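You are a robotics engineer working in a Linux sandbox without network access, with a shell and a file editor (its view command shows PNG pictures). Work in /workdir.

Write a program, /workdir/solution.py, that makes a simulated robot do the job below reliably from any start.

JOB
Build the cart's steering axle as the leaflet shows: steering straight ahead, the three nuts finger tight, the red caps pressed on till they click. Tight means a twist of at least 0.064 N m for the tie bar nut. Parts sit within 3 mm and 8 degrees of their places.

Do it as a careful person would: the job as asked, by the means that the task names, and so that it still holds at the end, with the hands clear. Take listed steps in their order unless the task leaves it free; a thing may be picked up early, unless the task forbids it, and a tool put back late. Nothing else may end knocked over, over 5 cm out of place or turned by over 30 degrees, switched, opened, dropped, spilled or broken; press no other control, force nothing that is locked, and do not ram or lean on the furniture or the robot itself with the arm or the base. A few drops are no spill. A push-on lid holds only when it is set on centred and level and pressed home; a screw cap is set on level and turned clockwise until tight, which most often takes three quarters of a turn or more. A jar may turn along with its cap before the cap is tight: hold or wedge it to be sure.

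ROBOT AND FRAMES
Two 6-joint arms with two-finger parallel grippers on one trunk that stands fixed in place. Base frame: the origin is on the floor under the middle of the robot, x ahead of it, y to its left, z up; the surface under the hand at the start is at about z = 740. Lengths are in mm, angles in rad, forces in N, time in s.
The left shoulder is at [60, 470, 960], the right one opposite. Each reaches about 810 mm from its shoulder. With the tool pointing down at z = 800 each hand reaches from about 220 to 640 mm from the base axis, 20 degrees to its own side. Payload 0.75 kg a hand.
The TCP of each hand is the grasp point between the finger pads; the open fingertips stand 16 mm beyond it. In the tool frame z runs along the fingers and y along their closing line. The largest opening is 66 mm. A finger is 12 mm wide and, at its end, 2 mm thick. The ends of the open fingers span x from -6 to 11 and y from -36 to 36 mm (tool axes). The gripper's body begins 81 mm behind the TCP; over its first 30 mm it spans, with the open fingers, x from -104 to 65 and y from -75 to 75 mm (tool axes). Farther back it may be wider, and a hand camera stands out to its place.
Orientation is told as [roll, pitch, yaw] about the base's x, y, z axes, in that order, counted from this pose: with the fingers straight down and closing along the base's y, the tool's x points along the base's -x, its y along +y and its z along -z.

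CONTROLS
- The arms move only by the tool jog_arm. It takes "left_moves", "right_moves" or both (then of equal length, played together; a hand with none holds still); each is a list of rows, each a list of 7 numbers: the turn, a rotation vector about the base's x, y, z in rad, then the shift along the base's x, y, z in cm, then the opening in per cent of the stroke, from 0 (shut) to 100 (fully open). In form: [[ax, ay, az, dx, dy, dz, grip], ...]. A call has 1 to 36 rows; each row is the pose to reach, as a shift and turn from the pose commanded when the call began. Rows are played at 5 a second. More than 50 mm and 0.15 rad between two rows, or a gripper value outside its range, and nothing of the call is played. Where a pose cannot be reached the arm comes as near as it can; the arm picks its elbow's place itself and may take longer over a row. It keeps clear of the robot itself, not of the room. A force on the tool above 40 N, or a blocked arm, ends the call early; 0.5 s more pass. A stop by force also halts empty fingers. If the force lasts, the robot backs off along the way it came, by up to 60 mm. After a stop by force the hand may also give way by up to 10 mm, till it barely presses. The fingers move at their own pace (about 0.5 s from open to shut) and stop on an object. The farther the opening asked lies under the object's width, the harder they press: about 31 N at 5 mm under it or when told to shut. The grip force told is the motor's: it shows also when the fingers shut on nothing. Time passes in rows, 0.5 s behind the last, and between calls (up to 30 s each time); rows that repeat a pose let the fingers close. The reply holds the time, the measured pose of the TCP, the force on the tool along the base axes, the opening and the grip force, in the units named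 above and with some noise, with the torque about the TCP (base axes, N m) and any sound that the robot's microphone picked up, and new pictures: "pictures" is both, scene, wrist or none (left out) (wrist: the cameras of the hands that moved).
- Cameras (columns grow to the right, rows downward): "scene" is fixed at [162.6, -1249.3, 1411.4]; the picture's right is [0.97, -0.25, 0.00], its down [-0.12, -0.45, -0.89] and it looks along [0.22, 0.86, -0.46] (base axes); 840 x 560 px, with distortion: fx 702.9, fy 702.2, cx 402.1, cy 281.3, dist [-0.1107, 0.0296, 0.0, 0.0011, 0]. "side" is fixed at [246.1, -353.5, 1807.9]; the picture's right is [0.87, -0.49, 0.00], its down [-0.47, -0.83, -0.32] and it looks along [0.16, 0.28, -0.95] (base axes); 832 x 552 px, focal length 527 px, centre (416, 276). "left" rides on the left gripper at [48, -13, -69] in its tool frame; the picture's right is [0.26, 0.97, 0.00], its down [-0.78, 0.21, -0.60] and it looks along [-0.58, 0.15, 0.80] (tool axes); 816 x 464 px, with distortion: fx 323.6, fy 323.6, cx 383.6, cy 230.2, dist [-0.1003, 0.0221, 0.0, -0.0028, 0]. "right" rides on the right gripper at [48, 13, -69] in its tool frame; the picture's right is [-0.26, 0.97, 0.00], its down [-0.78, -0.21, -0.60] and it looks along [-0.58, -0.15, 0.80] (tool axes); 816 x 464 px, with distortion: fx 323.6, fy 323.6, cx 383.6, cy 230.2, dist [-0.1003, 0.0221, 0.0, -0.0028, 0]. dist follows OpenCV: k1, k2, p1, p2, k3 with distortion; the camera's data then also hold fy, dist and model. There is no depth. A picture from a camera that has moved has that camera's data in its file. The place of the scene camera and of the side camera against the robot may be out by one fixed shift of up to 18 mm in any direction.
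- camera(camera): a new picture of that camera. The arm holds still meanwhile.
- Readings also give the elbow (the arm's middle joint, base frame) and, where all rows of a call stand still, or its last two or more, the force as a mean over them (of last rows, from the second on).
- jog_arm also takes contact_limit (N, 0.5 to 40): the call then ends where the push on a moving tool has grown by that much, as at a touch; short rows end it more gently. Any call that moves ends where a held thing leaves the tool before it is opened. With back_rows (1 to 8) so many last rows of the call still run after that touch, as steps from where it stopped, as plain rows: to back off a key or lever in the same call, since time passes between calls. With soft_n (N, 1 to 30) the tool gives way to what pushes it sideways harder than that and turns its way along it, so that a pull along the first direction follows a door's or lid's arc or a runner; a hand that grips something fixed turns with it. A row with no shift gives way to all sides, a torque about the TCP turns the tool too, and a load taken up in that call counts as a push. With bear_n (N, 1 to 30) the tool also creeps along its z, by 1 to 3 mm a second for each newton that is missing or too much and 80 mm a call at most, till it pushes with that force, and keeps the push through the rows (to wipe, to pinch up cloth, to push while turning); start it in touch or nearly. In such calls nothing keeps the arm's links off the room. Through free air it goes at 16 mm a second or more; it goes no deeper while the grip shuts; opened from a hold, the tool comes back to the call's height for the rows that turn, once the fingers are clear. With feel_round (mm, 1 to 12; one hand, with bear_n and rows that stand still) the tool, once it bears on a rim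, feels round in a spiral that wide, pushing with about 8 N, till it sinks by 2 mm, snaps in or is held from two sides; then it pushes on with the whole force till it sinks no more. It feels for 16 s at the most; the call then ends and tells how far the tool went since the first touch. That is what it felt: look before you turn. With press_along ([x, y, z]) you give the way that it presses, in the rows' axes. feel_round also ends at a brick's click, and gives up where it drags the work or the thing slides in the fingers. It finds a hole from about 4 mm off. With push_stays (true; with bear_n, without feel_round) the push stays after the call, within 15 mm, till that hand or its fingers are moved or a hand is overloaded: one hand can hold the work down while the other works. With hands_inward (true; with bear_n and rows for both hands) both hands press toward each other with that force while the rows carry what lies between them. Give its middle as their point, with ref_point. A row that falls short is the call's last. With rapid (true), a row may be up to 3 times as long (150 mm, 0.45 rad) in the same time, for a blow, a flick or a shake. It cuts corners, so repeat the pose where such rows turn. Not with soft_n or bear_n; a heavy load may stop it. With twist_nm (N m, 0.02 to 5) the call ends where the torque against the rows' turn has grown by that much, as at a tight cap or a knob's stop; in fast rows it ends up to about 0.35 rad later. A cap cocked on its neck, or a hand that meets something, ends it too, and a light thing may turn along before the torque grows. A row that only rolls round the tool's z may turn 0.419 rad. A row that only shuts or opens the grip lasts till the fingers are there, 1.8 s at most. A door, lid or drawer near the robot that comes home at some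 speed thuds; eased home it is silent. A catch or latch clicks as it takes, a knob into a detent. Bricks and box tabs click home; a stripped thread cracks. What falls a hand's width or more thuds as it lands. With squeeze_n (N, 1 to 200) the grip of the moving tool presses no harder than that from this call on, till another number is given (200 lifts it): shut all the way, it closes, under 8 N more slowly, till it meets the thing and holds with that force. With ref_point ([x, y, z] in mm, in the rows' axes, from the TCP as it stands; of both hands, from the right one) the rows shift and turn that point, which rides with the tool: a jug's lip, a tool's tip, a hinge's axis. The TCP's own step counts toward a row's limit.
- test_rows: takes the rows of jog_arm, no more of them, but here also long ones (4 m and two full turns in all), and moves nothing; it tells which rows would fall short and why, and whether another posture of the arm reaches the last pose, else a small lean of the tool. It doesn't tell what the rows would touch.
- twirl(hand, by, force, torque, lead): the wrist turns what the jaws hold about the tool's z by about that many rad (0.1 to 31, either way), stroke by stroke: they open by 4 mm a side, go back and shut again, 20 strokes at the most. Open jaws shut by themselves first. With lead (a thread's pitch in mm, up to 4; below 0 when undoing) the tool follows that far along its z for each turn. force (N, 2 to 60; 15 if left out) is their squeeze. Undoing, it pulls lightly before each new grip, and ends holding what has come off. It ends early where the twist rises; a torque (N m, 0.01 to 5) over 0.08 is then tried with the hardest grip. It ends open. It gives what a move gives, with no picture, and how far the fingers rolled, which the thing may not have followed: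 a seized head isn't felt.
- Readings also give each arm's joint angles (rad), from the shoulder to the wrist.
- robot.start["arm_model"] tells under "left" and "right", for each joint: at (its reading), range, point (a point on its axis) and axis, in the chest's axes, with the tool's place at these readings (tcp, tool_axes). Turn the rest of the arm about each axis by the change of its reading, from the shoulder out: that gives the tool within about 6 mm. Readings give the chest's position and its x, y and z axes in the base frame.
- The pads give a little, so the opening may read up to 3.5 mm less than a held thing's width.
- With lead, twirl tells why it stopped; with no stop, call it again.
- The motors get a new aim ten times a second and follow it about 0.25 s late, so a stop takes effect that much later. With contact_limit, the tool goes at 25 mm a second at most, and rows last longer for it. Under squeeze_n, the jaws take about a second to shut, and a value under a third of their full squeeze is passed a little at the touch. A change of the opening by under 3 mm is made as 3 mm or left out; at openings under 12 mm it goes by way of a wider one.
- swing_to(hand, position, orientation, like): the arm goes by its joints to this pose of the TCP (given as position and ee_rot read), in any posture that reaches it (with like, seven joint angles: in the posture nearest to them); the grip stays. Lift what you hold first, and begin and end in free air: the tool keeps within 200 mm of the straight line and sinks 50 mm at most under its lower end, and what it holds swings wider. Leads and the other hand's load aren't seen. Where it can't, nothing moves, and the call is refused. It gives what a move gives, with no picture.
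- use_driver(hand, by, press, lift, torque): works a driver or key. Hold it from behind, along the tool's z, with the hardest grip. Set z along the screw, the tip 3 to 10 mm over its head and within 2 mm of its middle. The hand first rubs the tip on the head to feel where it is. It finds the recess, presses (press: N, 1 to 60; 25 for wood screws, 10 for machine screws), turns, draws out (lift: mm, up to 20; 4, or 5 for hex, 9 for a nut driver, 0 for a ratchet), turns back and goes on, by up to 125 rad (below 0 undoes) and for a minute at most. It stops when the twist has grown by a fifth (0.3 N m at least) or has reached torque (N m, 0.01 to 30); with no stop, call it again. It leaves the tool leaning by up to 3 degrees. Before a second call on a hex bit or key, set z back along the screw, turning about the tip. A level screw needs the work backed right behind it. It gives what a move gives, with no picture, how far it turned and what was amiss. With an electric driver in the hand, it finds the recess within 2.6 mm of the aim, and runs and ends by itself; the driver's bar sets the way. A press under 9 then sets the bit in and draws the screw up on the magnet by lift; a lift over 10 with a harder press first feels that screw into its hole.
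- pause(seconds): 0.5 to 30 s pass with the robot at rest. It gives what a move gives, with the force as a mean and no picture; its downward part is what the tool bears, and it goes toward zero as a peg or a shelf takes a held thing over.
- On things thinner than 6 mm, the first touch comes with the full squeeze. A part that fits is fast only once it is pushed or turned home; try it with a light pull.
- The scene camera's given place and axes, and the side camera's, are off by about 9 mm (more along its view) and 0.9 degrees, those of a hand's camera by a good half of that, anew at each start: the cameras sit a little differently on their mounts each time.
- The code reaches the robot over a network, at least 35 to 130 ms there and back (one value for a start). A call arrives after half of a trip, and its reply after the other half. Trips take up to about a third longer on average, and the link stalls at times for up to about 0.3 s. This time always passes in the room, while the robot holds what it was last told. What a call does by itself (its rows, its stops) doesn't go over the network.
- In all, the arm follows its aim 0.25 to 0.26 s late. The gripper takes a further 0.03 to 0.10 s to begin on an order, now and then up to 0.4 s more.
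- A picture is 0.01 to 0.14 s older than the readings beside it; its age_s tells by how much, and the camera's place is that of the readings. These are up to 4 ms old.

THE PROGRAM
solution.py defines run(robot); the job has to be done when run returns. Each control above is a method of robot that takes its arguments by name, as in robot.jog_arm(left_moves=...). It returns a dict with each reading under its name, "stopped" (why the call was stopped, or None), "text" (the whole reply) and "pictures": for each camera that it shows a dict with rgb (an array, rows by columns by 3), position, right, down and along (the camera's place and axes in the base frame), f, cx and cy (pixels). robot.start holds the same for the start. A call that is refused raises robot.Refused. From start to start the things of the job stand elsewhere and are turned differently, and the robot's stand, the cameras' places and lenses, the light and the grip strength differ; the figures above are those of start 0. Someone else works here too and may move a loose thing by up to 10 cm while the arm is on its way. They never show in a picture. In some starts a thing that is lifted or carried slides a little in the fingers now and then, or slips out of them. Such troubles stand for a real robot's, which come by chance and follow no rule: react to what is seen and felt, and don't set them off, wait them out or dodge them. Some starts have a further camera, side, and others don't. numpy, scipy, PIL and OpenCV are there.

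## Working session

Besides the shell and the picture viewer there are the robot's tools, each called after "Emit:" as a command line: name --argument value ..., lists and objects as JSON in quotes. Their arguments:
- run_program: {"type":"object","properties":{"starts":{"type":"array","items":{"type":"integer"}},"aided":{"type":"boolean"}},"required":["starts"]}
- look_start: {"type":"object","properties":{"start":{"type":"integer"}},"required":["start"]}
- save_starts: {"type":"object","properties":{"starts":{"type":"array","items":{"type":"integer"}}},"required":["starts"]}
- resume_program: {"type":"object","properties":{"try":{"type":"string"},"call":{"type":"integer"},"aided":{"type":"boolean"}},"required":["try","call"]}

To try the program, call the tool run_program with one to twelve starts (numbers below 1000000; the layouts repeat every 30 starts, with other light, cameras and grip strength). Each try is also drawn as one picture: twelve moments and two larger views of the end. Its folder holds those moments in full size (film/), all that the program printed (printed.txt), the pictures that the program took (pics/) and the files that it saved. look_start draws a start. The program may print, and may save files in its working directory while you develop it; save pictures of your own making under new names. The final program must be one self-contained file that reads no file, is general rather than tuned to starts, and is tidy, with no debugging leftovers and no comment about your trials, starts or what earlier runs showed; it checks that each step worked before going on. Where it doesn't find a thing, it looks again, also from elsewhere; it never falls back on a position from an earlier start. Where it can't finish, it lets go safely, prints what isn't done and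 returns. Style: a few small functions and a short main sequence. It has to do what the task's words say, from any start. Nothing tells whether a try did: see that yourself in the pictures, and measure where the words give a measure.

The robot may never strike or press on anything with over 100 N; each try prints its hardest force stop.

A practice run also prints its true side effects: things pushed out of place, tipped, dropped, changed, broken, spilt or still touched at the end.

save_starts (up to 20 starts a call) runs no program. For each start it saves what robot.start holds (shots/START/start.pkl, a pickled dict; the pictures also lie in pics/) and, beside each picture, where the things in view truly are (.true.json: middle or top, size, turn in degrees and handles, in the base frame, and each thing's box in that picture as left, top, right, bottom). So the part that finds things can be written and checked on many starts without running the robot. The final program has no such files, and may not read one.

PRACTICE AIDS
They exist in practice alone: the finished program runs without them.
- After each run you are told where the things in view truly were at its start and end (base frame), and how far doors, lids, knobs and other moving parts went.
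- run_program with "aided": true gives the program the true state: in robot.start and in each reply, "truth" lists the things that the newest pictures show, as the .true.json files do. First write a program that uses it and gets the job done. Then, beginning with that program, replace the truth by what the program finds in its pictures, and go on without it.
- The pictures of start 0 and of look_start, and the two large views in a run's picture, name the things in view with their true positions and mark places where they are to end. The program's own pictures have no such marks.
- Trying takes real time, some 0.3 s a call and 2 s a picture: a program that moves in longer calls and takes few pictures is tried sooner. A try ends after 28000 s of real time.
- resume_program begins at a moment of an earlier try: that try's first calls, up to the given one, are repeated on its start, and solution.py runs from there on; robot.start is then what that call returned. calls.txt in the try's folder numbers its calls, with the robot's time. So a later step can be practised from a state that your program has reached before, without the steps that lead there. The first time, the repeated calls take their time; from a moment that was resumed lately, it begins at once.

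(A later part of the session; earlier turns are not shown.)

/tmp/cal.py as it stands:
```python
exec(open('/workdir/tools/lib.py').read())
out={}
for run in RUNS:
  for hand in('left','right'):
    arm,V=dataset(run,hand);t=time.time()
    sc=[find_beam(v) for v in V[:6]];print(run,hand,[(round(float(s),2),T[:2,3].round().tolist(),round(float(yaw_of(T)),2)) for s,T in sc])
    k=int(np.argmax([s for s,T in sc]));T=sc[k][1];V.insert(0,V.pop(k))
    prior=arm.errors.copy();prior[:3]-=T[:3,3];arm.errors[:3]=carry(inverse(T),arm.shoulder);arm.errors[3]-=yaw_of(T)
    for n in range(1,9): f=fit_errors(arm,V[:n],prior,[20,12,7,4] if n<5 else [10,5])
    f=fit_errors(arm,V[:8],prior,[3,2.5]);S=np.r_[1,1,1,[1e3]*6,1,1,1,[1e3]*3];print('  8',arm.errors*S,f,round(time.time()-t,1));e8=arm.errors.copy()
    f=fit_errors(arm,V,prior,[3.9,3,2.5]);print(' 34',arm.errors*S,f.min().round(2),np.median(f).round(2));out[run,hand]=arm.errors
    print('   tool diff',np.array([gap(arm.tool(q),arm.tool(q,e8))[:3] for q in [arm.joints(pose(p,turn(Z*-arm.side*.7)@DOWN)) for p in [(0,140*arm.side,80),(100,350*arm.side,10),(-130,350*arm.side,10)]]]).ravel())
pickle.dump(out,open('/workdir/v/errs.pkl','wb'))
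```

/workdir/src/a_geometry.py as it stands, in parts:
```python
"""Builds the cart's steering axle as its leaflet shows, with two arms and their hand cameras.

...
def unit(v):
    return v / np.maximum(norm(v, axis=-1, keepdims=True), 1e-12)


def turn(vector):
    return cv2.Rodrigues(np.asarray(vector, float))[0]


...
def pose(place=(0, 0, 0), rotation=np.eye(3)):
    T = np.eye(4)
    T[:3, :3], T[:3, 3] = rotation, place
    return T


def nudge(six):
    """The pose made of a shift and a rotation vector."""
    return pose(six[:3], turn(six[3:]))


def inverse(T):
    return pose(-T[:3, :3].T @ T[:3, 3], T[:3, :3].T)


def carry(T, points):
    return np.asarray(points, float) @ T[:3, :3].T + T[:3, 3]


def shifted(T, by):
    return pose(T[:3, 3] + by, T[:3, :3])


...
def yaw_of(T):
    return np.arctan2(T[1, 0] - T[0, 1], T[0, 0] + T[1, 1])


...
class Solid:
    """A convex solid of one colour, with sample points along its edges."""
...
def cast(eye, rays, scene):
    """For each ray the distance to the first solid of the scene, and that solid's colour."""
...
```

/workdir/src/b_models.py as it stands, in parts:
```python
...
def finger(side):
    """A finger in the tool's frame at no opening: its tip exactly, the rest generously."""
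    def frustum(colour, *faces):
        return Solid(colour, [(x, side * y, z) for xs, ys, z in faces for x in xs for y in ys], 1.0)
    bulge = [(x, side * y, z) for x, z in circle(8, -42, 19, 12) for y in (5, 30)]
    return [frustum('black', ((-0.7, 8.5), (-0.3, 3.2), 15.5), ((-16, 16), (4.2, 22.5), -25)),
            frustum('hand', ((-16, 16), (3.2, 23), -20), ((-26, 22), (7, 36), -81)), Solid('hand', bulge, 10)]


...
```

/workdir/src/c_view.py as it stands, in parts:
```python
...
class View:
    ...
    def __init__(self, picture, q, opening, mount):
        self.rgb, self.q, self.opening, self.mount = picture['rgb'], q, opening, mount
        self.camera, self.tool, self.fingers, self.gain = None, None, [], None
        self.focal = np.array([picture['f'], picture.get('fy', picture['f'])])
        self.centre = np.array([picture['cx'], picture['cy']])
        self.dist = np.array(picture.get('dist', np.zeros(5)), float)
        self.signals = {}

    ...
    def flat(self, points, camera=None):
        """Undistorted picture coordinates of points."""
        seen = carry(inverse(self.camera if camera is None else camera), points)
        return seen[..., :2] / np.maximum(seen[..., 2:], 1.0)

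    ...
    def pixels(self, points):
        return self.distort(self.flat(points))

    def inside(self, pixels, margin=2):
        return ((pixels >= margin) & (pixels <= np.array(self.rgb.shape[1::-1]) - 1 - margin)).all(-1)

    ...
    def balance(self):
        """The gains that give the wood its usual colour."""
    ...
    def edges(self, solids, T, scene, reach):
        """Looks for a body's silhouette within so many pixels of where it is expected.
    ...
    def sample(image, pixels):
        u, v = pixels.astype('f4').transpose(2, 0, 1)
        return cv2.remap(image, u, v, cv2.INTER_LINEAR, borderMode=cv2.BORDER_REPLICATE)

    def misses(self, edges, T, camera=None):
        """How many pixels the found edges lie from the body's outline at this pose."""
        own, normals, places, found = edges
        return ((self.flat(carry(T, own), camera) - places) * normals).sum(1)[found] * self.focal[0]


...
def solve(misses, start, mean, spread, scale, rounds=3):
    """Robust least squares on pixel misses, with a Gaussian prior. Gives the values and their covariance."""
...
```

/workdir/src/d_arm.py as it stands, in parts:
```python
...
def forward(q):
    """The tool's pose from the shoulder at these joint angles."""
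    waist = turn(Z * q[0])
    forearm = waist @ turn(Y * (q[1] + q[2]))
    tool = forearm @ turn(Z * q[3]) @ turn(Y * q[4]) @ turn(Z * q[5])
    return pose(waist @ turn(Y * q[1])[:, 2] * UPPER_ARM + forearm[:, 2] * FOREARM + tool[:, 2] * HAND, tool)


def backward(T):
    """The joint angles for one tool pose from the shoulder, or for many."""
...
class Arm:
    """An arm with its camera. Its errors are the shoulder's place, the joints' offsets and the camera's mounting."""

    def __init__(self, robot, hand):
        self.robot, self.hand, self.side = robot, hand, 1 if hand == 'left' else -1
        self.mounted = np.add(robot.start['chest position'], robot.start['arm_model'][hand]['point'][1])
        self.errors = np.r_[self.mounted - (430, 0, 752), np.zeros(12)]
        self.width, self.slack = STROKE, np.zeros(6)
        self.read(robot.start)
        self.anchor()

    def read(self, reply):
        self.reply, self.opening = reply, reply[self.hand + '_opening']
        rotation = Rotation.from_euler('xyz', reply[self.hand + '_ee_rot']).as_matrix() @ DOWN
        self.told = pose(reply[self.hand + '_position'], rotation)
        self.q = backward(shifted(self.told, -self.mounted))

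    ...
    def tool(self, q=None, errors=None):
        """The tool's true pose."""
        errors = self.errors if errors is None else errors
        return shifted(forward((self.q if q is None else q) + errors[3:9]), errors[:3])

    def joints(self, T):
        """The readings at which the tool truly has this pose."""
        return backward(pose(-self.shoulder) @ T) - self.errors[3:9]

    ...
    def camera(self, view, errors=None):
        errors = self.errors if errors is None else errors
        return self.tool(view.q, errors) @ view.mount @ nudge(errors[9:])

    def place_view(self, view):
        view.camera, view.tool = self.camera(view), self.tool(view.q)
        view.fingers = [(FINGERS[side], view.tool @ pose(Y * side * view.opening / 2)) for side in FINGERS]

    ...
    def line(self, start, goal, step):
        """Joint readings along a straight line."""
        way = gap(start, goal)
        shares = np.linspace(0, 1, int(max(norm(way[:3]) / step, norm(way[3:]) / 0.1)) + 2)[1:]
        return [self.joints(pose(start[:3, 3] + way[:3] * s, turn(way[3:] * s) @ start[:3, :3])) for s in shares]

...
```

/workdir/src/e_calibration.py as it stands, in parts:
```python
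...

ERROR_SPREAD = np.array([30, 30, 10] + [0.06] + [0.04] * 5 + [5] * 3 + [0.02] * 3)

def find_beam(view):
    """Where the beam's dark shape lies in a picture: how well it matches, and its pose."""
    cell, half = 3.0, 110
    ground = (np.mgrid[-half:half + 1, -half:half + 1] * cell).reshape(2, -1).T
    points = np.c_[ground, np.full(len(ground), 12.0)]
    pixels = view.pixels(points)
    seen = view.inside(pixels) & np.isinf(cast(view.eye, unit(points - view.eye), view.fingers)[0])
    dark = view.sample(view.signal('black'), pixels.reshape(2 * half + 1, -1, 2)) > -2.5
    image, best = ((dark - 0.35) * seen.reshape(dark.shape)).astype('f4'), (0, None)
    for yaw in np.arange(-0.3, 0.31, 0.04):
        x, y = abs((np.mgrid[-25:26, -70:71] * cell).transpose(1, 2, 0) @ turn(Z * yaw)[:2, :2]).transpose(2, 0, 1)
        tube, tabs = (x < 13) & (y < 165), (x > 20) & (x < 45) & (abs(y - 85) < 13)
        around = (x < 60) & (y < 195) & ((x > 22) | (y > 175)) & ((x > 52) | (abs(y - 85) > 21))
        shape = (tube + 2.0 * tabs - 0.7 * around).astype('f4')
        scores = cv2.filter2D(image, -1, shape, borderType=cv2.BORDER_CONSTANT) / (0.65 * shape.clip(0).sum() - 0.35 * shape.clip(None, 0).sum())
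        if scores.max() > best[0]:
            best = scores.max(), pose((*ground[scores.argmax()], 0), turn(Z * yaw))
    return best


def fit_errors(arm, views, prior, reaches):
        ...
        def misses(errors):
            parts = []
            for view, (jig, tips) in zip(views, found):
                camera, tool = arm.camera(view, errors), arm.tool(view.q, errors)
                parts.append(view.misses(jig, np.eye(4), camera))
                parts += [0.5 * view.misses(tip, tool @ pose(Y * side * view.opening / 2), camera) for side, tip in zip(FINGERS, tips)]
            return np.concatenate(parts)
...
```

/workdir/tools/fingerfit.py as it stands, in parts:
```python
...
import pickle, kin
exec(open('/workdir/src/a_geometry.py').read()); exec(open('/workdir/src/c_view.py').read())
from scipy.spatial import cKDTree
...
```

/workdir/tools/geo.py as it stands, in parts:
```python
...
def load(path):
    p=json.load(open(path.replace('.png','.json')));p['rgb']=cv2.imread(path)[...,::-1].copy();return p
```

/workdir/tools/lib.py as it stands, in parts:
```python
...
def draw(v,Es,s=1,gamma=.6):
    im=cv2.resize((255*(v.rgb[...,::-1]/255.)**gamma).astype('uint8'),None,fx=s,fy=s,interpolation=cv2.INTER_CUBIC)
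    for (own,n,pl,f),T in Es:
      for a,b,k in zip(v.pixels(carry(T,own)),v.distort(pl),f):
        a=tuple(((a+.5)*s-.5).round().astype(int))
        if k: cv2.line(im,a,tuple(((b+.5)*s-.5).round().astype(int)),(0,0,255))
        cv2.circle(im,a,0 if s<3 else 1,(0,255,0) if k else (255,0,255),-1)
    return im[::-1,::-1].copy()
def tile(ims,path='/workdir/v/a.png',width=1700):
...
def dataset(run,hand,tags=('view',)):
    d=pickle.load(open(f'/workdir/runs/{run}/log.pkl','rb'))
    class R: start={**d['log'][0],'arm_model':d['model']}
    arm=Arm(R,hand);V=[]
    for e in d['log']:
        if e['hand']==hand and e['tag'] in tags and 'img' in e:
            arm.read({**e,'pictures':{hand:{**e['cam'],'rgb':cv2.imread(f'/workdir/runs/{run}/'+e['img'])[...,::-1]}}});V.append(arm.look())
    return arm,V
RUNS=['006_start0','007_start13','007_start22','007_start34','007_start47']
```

View /workdir/v/a.png

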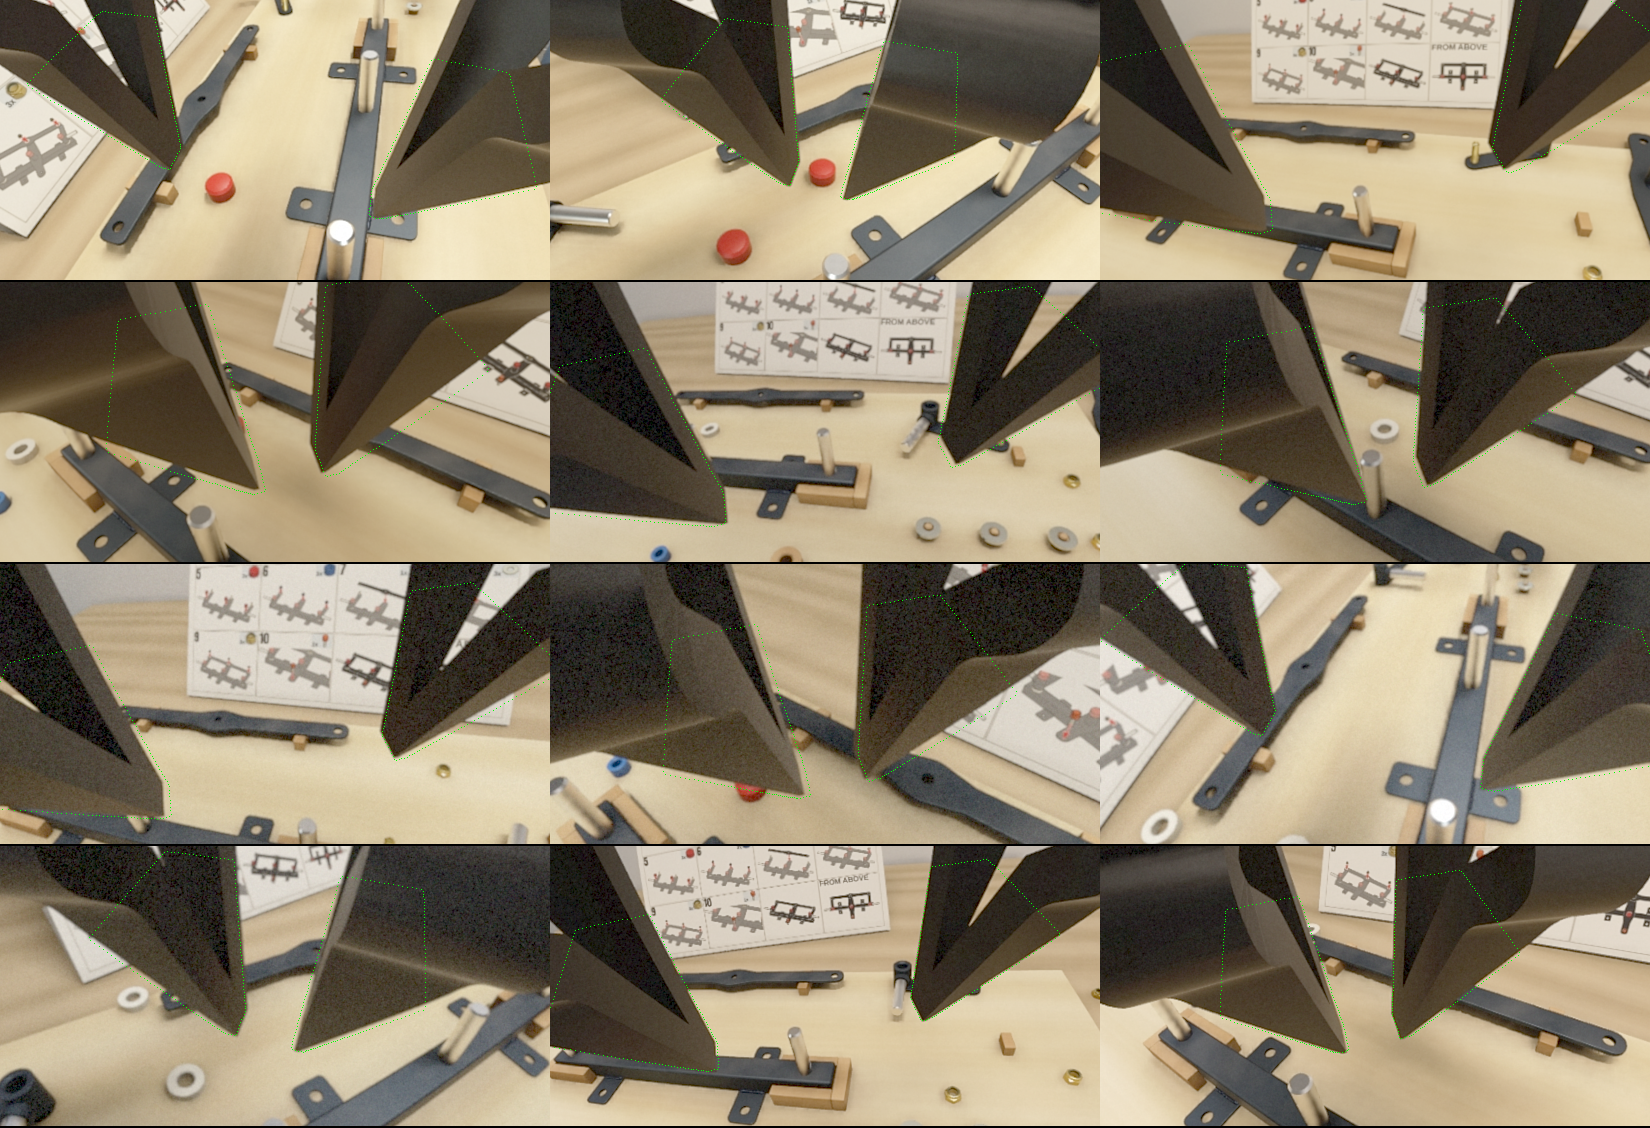

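```bash
cd /workdir; cat > /tmp/cal3.py <<'E'
exec(open('/workdir/tools/lib.py').read())
from scipy.spatial import cKDTree
D=pickle.load(open('/workdir/v/fingerviews.pkl','rb'));CONTRASTS['black']={''}
for h,W,e in D:
    for v in W: v.camera=pose(rotation=turn(-Z*(e[12:]@W[-1].camera[2,:3])))@v.camera
P=dict(tx0=-.9,tx1=8.3,tz=15.6,ty=2,i0=0,i1=3.5,bx0=-15,bx1=15,by=20,ox0=-15,ox1=15)
def model(p,s):
    F=finger(s);pts=[(x,y,p['tz']) for x in(p['tx0'],p['tx1']) for y in(p['i0'],p['ty'])]+[(p['bx0'],p['i1'],-22),(p['bx1'],p['i1'],-22),(p['ox0'],p['by'],-22),(p['ox1'],p['by'],-22)]
    hand=Solid('hand',[(x,s*y,z) for x in(-16,18) for y in(3,24) for z in(-17,-40)],10)
    return [Solid('black',np.array(pts)*[1,s,1],1.),hand]+F[1:]
ex=np.zeros((len(D),6));free=list(P);cam0=[[v.camera.copy() for v in W] for h,W,e in D]
for reach in(10,8,5,3,3,3):
    rows=[];der={}
    for s in(-1,1):
        S=model(P,s);b=S[0].samples[0];dP=[]
        for k in free:
            b2=model({**P,k:P[k]+.002},s)[0].samples[0];d=b2[cKDTree(b2).query(b)[1]]-b;d[norm(d,axis=1)>.006]=0;dP.append(d/.002)
        der[s]=S,cKDTree(b),np.array(dP)
    for i,(h,W,e) in enumerate(D):
      for v,c in zip(W,cam0[i]):
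        v.camera=nudge(ex[i])@c;sc=[(der[s][0],pose([0,s*v.opening/2,0])) for s in(-1,1)]
        for s,(so,T) in zip((-1,1),sc):
            Ed=v.edges(so[:1],T,sc,reach);rows.append((i,v,T,Ed,der[s][2][:,der[s][1].query(Ed[0])[1]]))
        v.camera=c
    n=6*len(D)
    def mis(x): return np.concatenate([v.misses((Ed[0]+np.tensordot(x[n:],d,1),)+Ed[1:],T,nudge(x[6*i:6*i+6])@v.camera) for i,v,T,Ed,d in rows])
    x0=np.r_[ex.ravel(),np.zeros(len(free))]
    x,_=solve(mis,x0,0*x0,np.r_[np.tile([.08,.08,.12,3e-4,3e-4,1e-3],len(D)),np.full(len(free),1.)],max(reach/3,.7),8);ex=x[:n].reshape(-1,6)
    for f,d in zip(free,x[n:]): P[f]+=d
    print(np.median(abs(mis(x))).round(2))
print(ex*[1,1,1,1e3,1e3,1e3]);print({a:round(float(b),2) for a,b in P.items()})
ims=[]
for i in(0,1,5,9):
  for v in(D[i][1][1],D[i][1][-2]):
    v.camera=nudge(ex[i])@v.camera;ims.append(draw(v,[(Ed,T) for j,w,T,Ed,d in rows if w is v],2,.5)[260:700,480:1300])
tile(ims)
E
timeout 560 python3 /tmp/cal3.py
```

```text
1.1
1.02
0.93
0.81
0.81
0.8
[[-0.11  0.22  0.2  -0.04 -0.    0.1 ]
 [ 0.02 -0.47 -0.03  0.01  0.01  1.88]
 [-0.29 -0.49 -0.27  0.09 -0.01  0.29]
 [ 0.12  0.39  0.15 -0.05  0.   -0.25]
 [ 0.04 -0.04  0.18 -0.12  0.02  3.61]
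 [ 0.24 -0.34  0.04 -0.01  0.01  2.31]
 [ 0.03  0.08 -0.23  0.12 -0.01 -2.58]
 [-0.13 -0.5  -0.05  0.05  0.01  0.94]
 [ 0.29 -0.14  0.    0.03 -0.01 -0.13]
 [-0.2  -0.23  0.01  0.06 -0.01 -0.71]]
{'tx0': -2.57, 'tx1': 7.53, 'tz': 17.85, 'ty': 2.34, 'i0': 0.44, 'i1': 4.4, 'bx0': -17.03, 'bx1': 15.04, 'by': 21.12, 'ox0': -15.0, 'ox1': 15.12}
```

View /workdir/v/a.png

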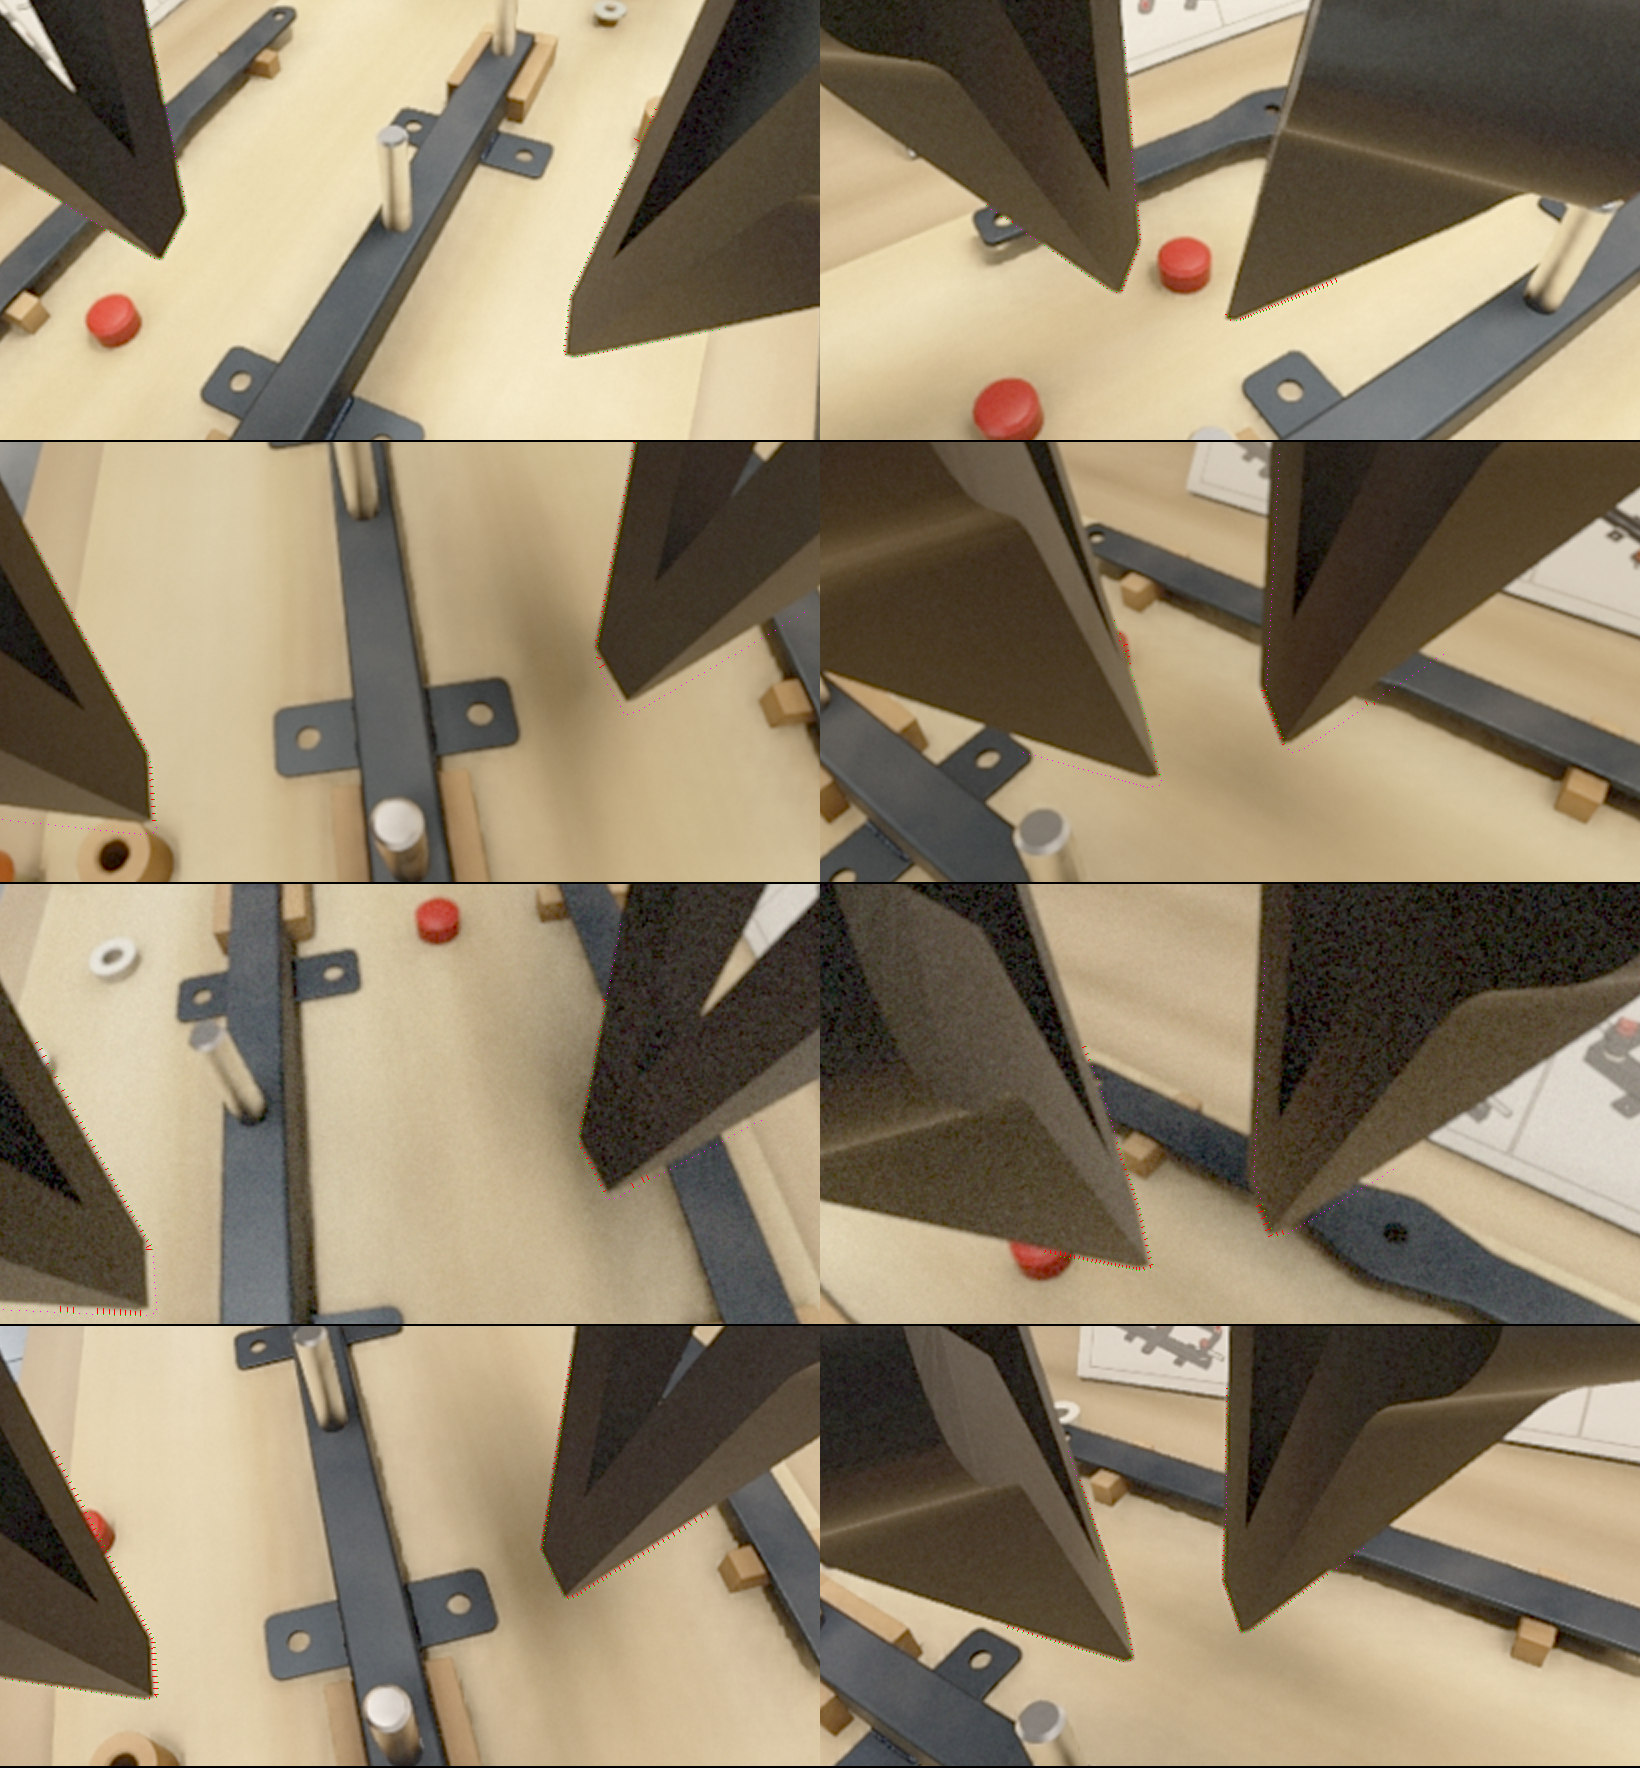

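```bash
cd /workdir; sed -e 's/\[.08,.08,.12,3e-4,3e-4,1e-3\]/[1,1,1,.01,.01,.01]/; s/in(10,8,5,3,3,3)/in(14,10,8,5,3,3,3)/' /tmp/cal3.py > /tmp/cal3b.py; timeout 500 python3 /tmp/cal3b.py
cat > /tmp/cal5.py <<'E'
exec(open('/workdir/tools/lib.py').read())
D=pickle.load(open('/workdir/v/fingerviews.pkl','rb'))
for i,(run,hand) in enumerate([(r,h) for r in RUNS for h in('left','right')]):
    arm,V=dataset(run,hand,('view',));arm.errors=D[i][2].copy();prior=np.r_[arm.errors[:3],np.zeros(16)];x=np.r_[arm.errors,0,0,0,0]
    for v in V: arm.place_view(v)
    Es=[v.edges(JIG,np.eye(4),[(JIG,np.eye(4))],2.5) for v in V]
    def mis(x):
        out=[]
        for v,(own,n,pl,f) in zip(V,Es):
            fl=v.flat(own,arm.camera(v,x[:15]));fl=fl*(1+x[15]+x[18]*(fl**2).sum(1,keepdims=True))+x[16:18]/323
            out.append(((fl-pl)*n).sum(1)[f]*323)
        return np.concatenate(out)
    m0=np.median(abs(mis(x)));x,cov=solve(mis,x,prior,np.r_[ERROR_SPREAD,.02,5,5,.02],.6,8)
    print(run,hand,x[9:]*[1,1,1,1e3,1e3,1e3,1e3,1,1,1e3],'sd',np.sqrt(np.diag(cov))[9:]*[1,1,1,1e3,1e3,1e3,1e3,1,1,1e3],m0.round(3),np.median(abs(mis(x))).round(3))
E
timeout 500 python3 /tmp/cal5.py
```

```text
0.67
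0.63
0.6
0.57
0.49
0.49
0.49
[[ -0.15   0.48  -0.09  -4.49  -1.82  -2.65]
 [  0.85  -1.13   0.76   1.23  -1.08   7.31]
 [ -0.31  -0.8   -1.45  -7.26  -0.58 -14.07]
 [ -0.21   0.64   1.06  -0.57  -1.17   5.1 ]
 [  0.32   0.34  -0.4    1.41  -2.23   9.86]
 [  0.1   -1.5    1.34 -11.42   4.44  -0.57]
 [  0.32   0.47  -1.31   7.73   0.5    1.68]
 [ -0.61  -1.23   0.95   3.43   1.53   1.06]
 [  0.67   0.3   -1.37  11.37   1.73   6.78]
 [ -0.94  -0.57   0.53  -2.28   2.27  -1.25]]
{'tx0': -1.67, 'tx1': 8.38, 'tz': 15.78, 'ty': 1.71, 'i0': -0.06, 'i1': 3.64, 'bx0': -15.06, 'bx1': 14.76, 'by': 19.0, 'ox0': -15.0, 'ox1': 15.73}
006_start0 left [-3.61 -1.98 -7.94  4.12  4.47  7.44  0.16 -0.28 -0.73  0.15] sd [ 0.94  0.16  0.23  0.57  9.98 13.47  0.7   0.11  0.23  0.32] 0.261 0.254
006_start0 right [-0.87 -3.15  8.27  2.68 14.44 -2.75 -2.13 -0.54 -1.08  0.67] sd [ 0.8   0.12  0.2   0.6  10.1  13.57  0.67  0.13  0.23  0.35] 0.292 0.279
007_start13 left [ 3.   -1.86 -3.31  3.48  1.39  6.75 -0.65 -0.41 -0.16  0.87] sd [ 0.9   0.15  0.25  0.61 10.04 13.54  0.73  0.12  0.23  0.3 ] 0.251 0.245
007_start13 right [ 0.95  0.94  4.35  2.64 13.68 -7.52  0.7  -0.65 -0.22  0.4 ] sd [ 0.79  0.12  0.23  0.65 10.18 13.71  0.77  0.13  0.24  0.3 ] 0.269 0.255
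007_start22 left [-0.44  3.97  2.91 -1.34  2.34  2.79 -1.72 -0.19 -1.09  0.11] sd [ 0.77  0.18  0.24  0.59 10.34 13.84  0.71  0.13  0.24  0.34] 0.298 0.289
007_start22 right [ -2.73   3.49   4.36  -9.68  15.74 -13.11  -0.35  -0.61  -0.57   0.04] sd [ 0.75  0.13  0.22  0.62 10.12 13.46  0.66  0.14  0.26  0.28] 0.299 0.287
007_start34 left [-0.37  2.32 -2.93  3.53  0.82 -5.12  1.66 -0.65  0.01  0.87] sd [ 0.82  0.14  0.21  0.57  9.92 13.4   0.65  0.11  0.22  0.29] 0.277 0.267
007_start34 right [-2.58  1.14 -5.42  0.28 12.68 -7.39 -1.96 -0.54 -1.    0.85] sd [ 0.87  0.12  0.2   0.59 10.02 13.41  0.64  0.12  0.23  0.32] 0.256 0.245
007_start47 left [-3.02 -2.11  0.04  2.17  0.03 -3.4   0.11 -0.59 -0.42  1.23] sd [ 0.87  0.15  0.22  0.58 10.08 13.55  0.66  0.11  0.22  0.29] 0.313 0.302
007_start47 right [-4.17 -0.53 -5.75  2.82 -7.67 16.83 -1.25 -0.31 -0.38 -0.23] sd [ 0.9   0.13  0.2   0.59 10.   13.44  0.63  0.12  0.23  0.31] 0.263 0.256
```

```bash
cd /workdir; python3 - <<'E'
def sub(f,a,b):
    s=open(f).read();assert a in s,a;open(f,'w').write(s.replace(a,b))
sub('src/c_view.py',"np.array([picture['cx'], picture['cy']])","np.array([picture['cx'], picture['cy']]) - 0.5")
sub('src/b_models.py',"((-0.7, 8.5), (-0.3, 3.2), 15.5), ((-16, 16), (4.2, 22.5), -25))","((-1.6, 8.4), (0, 1.7), 15.8), ((-15, 15.2), (3.6, 19), -22))")
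sub('src/b_models.py',"((-16, 16), (3.2, 23), -20), ((-26, 22), (7, 36), -81))","((-14, 16), (3, 19), -17), ((-28, 22), (7, 40), -81))")
sub('src/d_arm.py',"np.zeros(12)]","np.zeros(15)]")
sub('src/d_arm.py',"return shifted(forward((self.q if q is None else q) + errors[3:9]), errors[:3])","return shifted(forward((self.q if q is None else q) + errors[3:9]), errors[:3]) @ pose(errors[9:12])")
sub('src/d_arm.py',"backward(pose(-self.shoulder) @ T) - self","backward(pose(-self.shoulder) @ T @ pose(-self.errors[9:12])) - self")
sub('src/d_arm.py',"nudge(errors[9:])","nudge(errors[12:])")
sub('src/d_arm.py',"""An arm with its camera. Its errors are the shoulder's place, the joints' offsets and the camera's mounting.""","""An arm with its camera. Its errors are the shoulder's place and the offsets of joints, fingers and camera.""")
sub('src/e_calibration.py',"[0.04] * 5 + [5] * 3 + [0.02] * 3","[0.04] * 5 + [0.6] * 3 + [5] * 3 + [0.008] * 3")
sub('src/e_calibration.py',"0.5 * view.misses(tip","0.4 * view.misses(tip")
sub('src/e_calibration.py',"""        x, y = abs((np.mgrid[-25:26, -70:71] * cell).transpose(1, 2, 0) @ turn(Z * yaw)[:2, :2]).transpose(2, 0, 1)
        tube, tabs = (x < 13) & (y < 165), (x > 20) & (x < 45) & (abs(y - 85) < 13)
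        around = (x < 60) & (y < 195) & ((x > 22) | (y > 175)) & ((x > 52) | (abs(y - 85) > 21))
        shape = (tube + 2.0 * tabs - 0.7 * around).astype('f4')
        scores = cv2.filter2D(image, -1, shape, borderType=cv2.BORDER_CONSTANT) / (0.65 * shape.clip(0).sum() - 0.35 * shape.clip(None, 0).sum())
""","""        ahead, y = ((np.mgrid[-66:67, -70:71] * cell).transpose(1, 2, 0) @ turn(Z * yaw)[:2, :2]).transpose(2, 0, 1)
        x, y = abs(ahead), abs(y)
        tube, tabs = (x < 13) & (y < 165), (x > 15) & (x < 50) & (abs(y - 85) < 16)
        around = (x < 60) & (y < 195) & ((x > 25) | (y > 180)) & ((x > 54) | (abs(y - 85) > 26))
        bar = (abs(ahead - 152) < 25) & (y < 150)
        shape = (tube + 2.0 * tabs - 0.5 * around + 0.4 * bar).astype('f4')
        scores = cv2.filter2D(image, -1, shape, borderType=cv2.BORDER_CONSTANT) / shape.clip(0).sum()
""")
sub('src/e_calibration.py',"(dark - 0.35) * seen","(dark - 0.1) * seen")
s=open('/tmp/cal.py').read().replace("S=np.r_[1,1,1,[1e3]*6,1,1,1,[1e3]*3]","S=np.r_[1,1,1,[1e3]*6,[1]*6,[1e3]*3]").replace("(round(float(s),2),T[:2,3].round().tolist(),round(float(yaw_of(T)),2))","(round(float(s),2),int(T[0,3]))")
open('/tmp/cal.py','w').write(s)
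E
timeout 560 python3 /tmp/cal.py | grep -v '^  8' 
```

```text
006_start0 left [(0.4, 3), (0.52, -3), (0.39, -3), (0.4, -249), (0.37, 3), (0.55, -6)]
 34 [-369.27  517.25  208.25  -16.73    6.07   -5.18   56.77   -2.98    1.99    0.3    -0.46    0.38   -3.44   -1.19   -8.06    3.93    5.41    5.57] 0.67 0.84
   tool diff [ 0.02 -0.05 -0.09 -0.04 -0.09 -0.07 -0.14  0.05 -0.09]
006_start0 right [(0.42, 9), (0.31, 162), (0.61, 3), (0.32, 171), (0.4, 24), (0.57, 9)]
 34 [-370.39 -420.9   207.48   16.24    3.57   -1.95  -41.45  -13.15  -68.92   -0.62    1.07   -0.21   -1.29   -3.49    7.8     1.22    4.63   10.4 ] 0.48 0.76
   tool diff [ 0.42  0.14 -0.52  0.01 -0.64 -0.65  0.45  0.52 -1.33]
007_start13 left [(0.53, 48), (0.6, 54), (0.55, 51), (0.4, -171), (0.45, 48), (0.57, 45)]
 34 [-420.53  519.51  208.58   -3.03   -1.7     1.47    8.2    -9.34    4.9    -0.09    0.49    1.47    1.94   -1.1    -4.9     4.13    7.57   -1.99] 0.66 0.86
   tool diff [-0.09  0.17 -0.19 -0.01  0.32 -0.19  0.22  0.13  0.14]
007_start13 right [(0.4, 39), (0.38, 48), (0.63, 51), (0.46, 54), (0.5, 48), (0.63, 51)]
 34 [-421.28 -418.9   208.71    1.96   -0.4     7.7    -6.27  -28.68  -48.02    0.77   -0.55   -0.21    2.76    1.33    5.13    3.39    0.8    10.01] 0.64 0.79
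   tool diff [-0.19  0.18  0.22  0.45  0.36  0.23  0.56 -0.14 -0.12]
007_start22 left [(0.4, -48), (0.32, 90), (0.2, 63), (0.44, -54), (0.35, -63), (0.48, -57)]
 34 [-315.63  567.    207.3   -20.4     5.81   -6.5    69.05   18.47   -1.89   -0.22   -0.37    0.75    0.23    4.62    1.66   -2.52   -2.59    8.74] 0.49 0.76
   tool diff [-0.16  0.    0.04 -0.34  0.33  0.03 -0.36 -0.43  0.13]
007_start22 right [(0.63, -48), (0.31, 108), (0.39, -51), (0.28, -57), (0.42, -60), (0.41, -57)]
 34 [-317.56 -370.72  207.28   -1.      3.     -0.93   -0.44   -3.29  -94.76    0.17    1.05   -0.36   -2.44    3.57    4.84   -9.8    -0.93    9.09] 0.43 0.75
   tool diff [ 0.26  0.39 -0.17  0.27  0.22 -0.09  0.31  0.57 -1.06]
007_start34 left [(0.38, -3), (0.45, -12), (0.27, -12), (0.4, -255), (0.31, -15), (0.49, -9)]
 34 [-371.87  519.06  209.65  -11.11    0.3     2.87   34.12  -25.75  -17.12   -0.11   -0.36    1.3     0.06    3.21   -3.6     4.97    0.92   -5.1 ] 0.67 0.83
   tool diff [-0.22  0.1  -0.03 -0.27  0.17 -0.05 -0.14 -0.07  0.02]
007_start34 right [(0.42, 6), (0.28, 162), (0.57, 3), (0.29, 9), (0.36, 12), (0.53, 6)]
 34 [-366.44 -420.13  206.76    0.51    3.45   -4.76   -2.33    7.52  -66.84    0.79    0.92   -0.22   -2.6     1.88   -5.1    -0.88    5.14    2.61] 0.59 0.82
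   tool diff [-0.29  0.11  0.39  0.21  0.31  0.4   0.17 -0.24  0.44]
007_start47 left [(0.41, -3), (0.51, -6), (0.51, -6), (0.4, -249), (0.37, -6), (0.53, 0)]
 34 [-369.29  519.67  209.27   -5.11   -1.55    6.37   15.04  -16.83  -17.     -0.34   -0.28    1.19   -2.47   -1.47   -1.04    2.49   -1.97   -0.63] 0.64 0.83
   tool diff [ 0.04  0.05 -0.54 -0.12  0.29 -0.59  0.01 -0.28 -0.62]
007_start47 right [(0.47, -6), (0.28, 156), (0.55, -3), (0.33, 147), (0.34, 150), (0.48, -6)]
 34 [-369.17 -419.42  206.28   -0.73   -1.46   -1.11    0.84   -6.51   -0.12    0.89    0.46   -0.03   -5.38    0.28   -5.41    3.12    2.43    2.64] 0.59 0.8
   tool diff [ 0.1  -0.29 -0.02 -0.44 -0.34  0.   -0.51  0.06  0.14]
```

```bash
cd /workdir
cat >> tools/lib.py <<'E'
import json
def truth(n):
    th={}
    for f in sorted(glob.glob(f'/workdir/shots/{n%30}/pics/*.true.json')):
        for t in json.load(open(f))['things']: th[t['name'],tuple(t['centre'])]=t
    o=np.array([t['centre'] for t in th.values() if t['name']=='steering tie bar'][0])-[151,0,16]
    return [{**t,'p':np.array(t['centre'])-o} for t in th.values()]
def calibrated(run):
    E=pickle.load(open('/workdir/v/errs.pkl','rb'));out=[]
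    for hand in('left','right'):
        arm,V=dataset(run,hand);arm.errors=E[run,hand]
        for v in V: arm.place_view(v)
        out+=V
    return out
def sees(v,p,m=15): return bool(v.inside(v.pixels(p),m)) and np.isinf(cast(v.eye,unit(p+np.array([[0,0,0],[12,0,0],[-12,0,0],[0,12,0],[0,-12,0]])-v.eye),v.fingers)[0]).all()
def crop(v,p,r=20,n=120):
    u=v.pixels(p);k=r*323/carry(inverse(v.camera),p)[2]/n*2
    M=np.array([[-k,0,u[0]+k*n/2],[0,-k,u[1]+k*n/2]])
    return cv2.warpAffine((v.rgb*v.balance()).clip(0,255).astype('uint8')[...,::-1],M,(n,n),flags=cv2.INTER_CUBIC|cv2.WARP_INVERSE_MAP)
E
cat > /tmp/c1.py <<'E'
exec(open('/workdir/tools/lib.py').read())
ims=[]
for run in RUNS:
    V=calibrated(run);print(run,np.array([v.balance() for v in V[::12]]).ravel())
    for t in truth(int(run.split('start')[1])):
        if t['name'].startswith(('steering','left','right')): continue
        W=sorted([v for v in V if sees(v,t['p'])],key=lambda v:norm(v.eye-t['p']))
        for v in W[:1]+W[len(W)//2:][:1]:
            im=crop(v,t['p']);cv2.putText(im,f"{norm(v.eye-t['p']):.0f} t{t['tilt']}",(2,10),0,.35,(0,0,0));ims.append((t['name'],im))
tile([i for n,i in sorted(ims,key=lambda a:a[0])],width=1680)
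E
timeout 500 python3 /tmp/c1.py
```

```text
006_start0 [0.9  0.86 0.81 0.86 0.82 0.78 0.98 0.93 0.87 1.03 1.02 1.   1.09 1.09 1.11 1.06 1.05 1.04]
007_start13 [1.07 1.02 0.92 1.   0.95 0.86 1.07 1.01 0.9  1.17 1.14 1.07 1.14 1.11 1.06 1.14 1.11 1.05]
007_start22 [1.02 0.93 0.84 1.08 0.99 0.89 1.05 0.95 0.82 1.05 1.01 0.92 1.03 0.98 0.9  1.01 0.97 0.87]
007_start34 [0.92 0.82 0.69 0.99 0.88 0.75 0.88 0.79 0.65 0.98 0.9  0.77 0.93 0.87 0.76 0.98 0.9  0.77]
007_start47 [0.96 0.91 0.82 1.02 0.97 0.88 0.95 0.89 0.77 0.98 0.97 0.92 0.99 0.98 0.95 1.   0.98 0.92]
```

View /workdir/v/a.png

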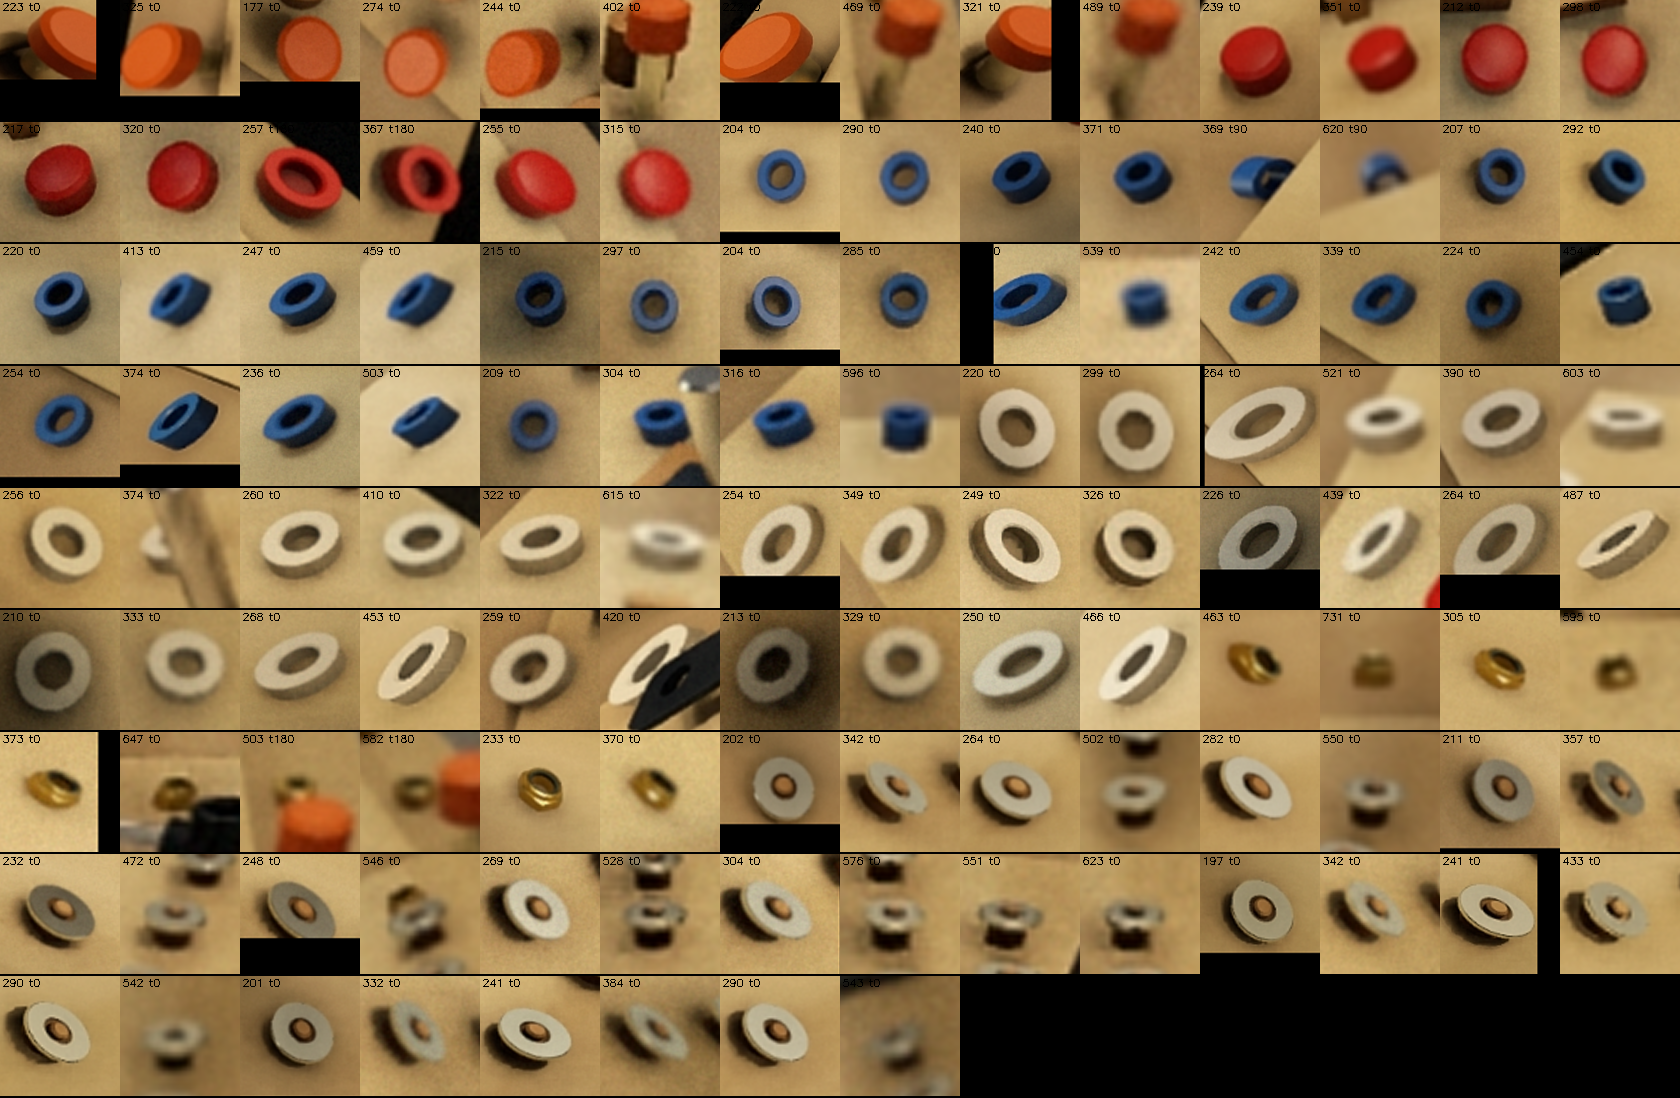

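```bash
cd /workdir; cat >> tools/lib.py <<'E'
def sweep(V,P,n=12,q=50):
    mid=P.reshape(-1,3).mean(0);st=[]
    for v in sorted(V,key=lambda v:norm(v.eye-mid)):
        u=v.pixels(P);ok=v.inside(u)&(norm(v.flat(P),axis=-1)<1.8)
        if ok.mean()<.15: continue
        s=P[::4,::4];free=np.isinf(cast(v.eye,unit(s.reshape(-1,3)-v.eye),v.fingers)[0]).reshape(s.shape[:2])
        ok&=cv2.resize(cv2.erode(free.astype('uint8'),np.ones((3,3))),P.shape[1::-1],interpolation=0)>0
        if ok.mean()<.15: continue
        st.append(np.where(ok[...,None],v.sample(v.rgb,u)*v.balance(),np.nan).astype('f4'))
        if len(st)>=n: break
    st=np.sort(np.array(st),0);k=(np.isfinite(st).sum(0,keepdims=True)-1).clip(0)*q//100
    return np.nan_to_num(np.take_along_axis(st,k,0)[0]).clip(0,255).astype('uint8')[...,::-1].copy()
def top(V,x0,x1,y0,y1,z,s,T=np.eye(4),tick=20,gamma=1,**k):
    A,B=np.meshgrid(np.arange(x1,x0,-1/s),np.arange(y1,y0,-1/s),indexing='ij')
    im=(255*(sweep(V,carry(T,np.stack([A,B,0*A+z],-1)),**k)/255.)**gamma).astype('uint8')
    for x in range(-(-x0//tick)*tick,x1,tick): cv2.line(im,(0,int((x1-x)*s)),(8,int((x1-x)*s)),(0,255,0));cv2.putText(im,str(x),(9,int((x1-x)*s)+4),0,.35,(255,0,0))
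    for y in range(-(-y0//tick)*tick,y1,tick): cv2.line(im,(int((y1-y)*s),0),(int((y1-y)*s),8),(0,255,0));cv2.putText(im,str(y),(int((y1-y)*s)-10,18),0,.35,(255,0,0))
    return im
E
cat > /tmp/c2.py <<'E'
exec(open('/workdir/tools/lib.py').read())
ims=[]
for run in RUNS[:3]:
    V=calibrated(run);ims.append(top(V,-230,330,-560,540,0,.75,n=60,tick=50))
ims.append(top(V,-70,90,-380,-200,10,2.5,n=12));ims.append(top(V,115,190,-165,165,14,3.5,n=24));ims.append(top(V,20,90,290,360,3,3.5,n=24));ims.append(top(V,20,90,-360,-290,3,3.5,n=24))
tile(ims)
E
timeout 500 python3 /tmp/c2.py
```

```text
(no output)
```

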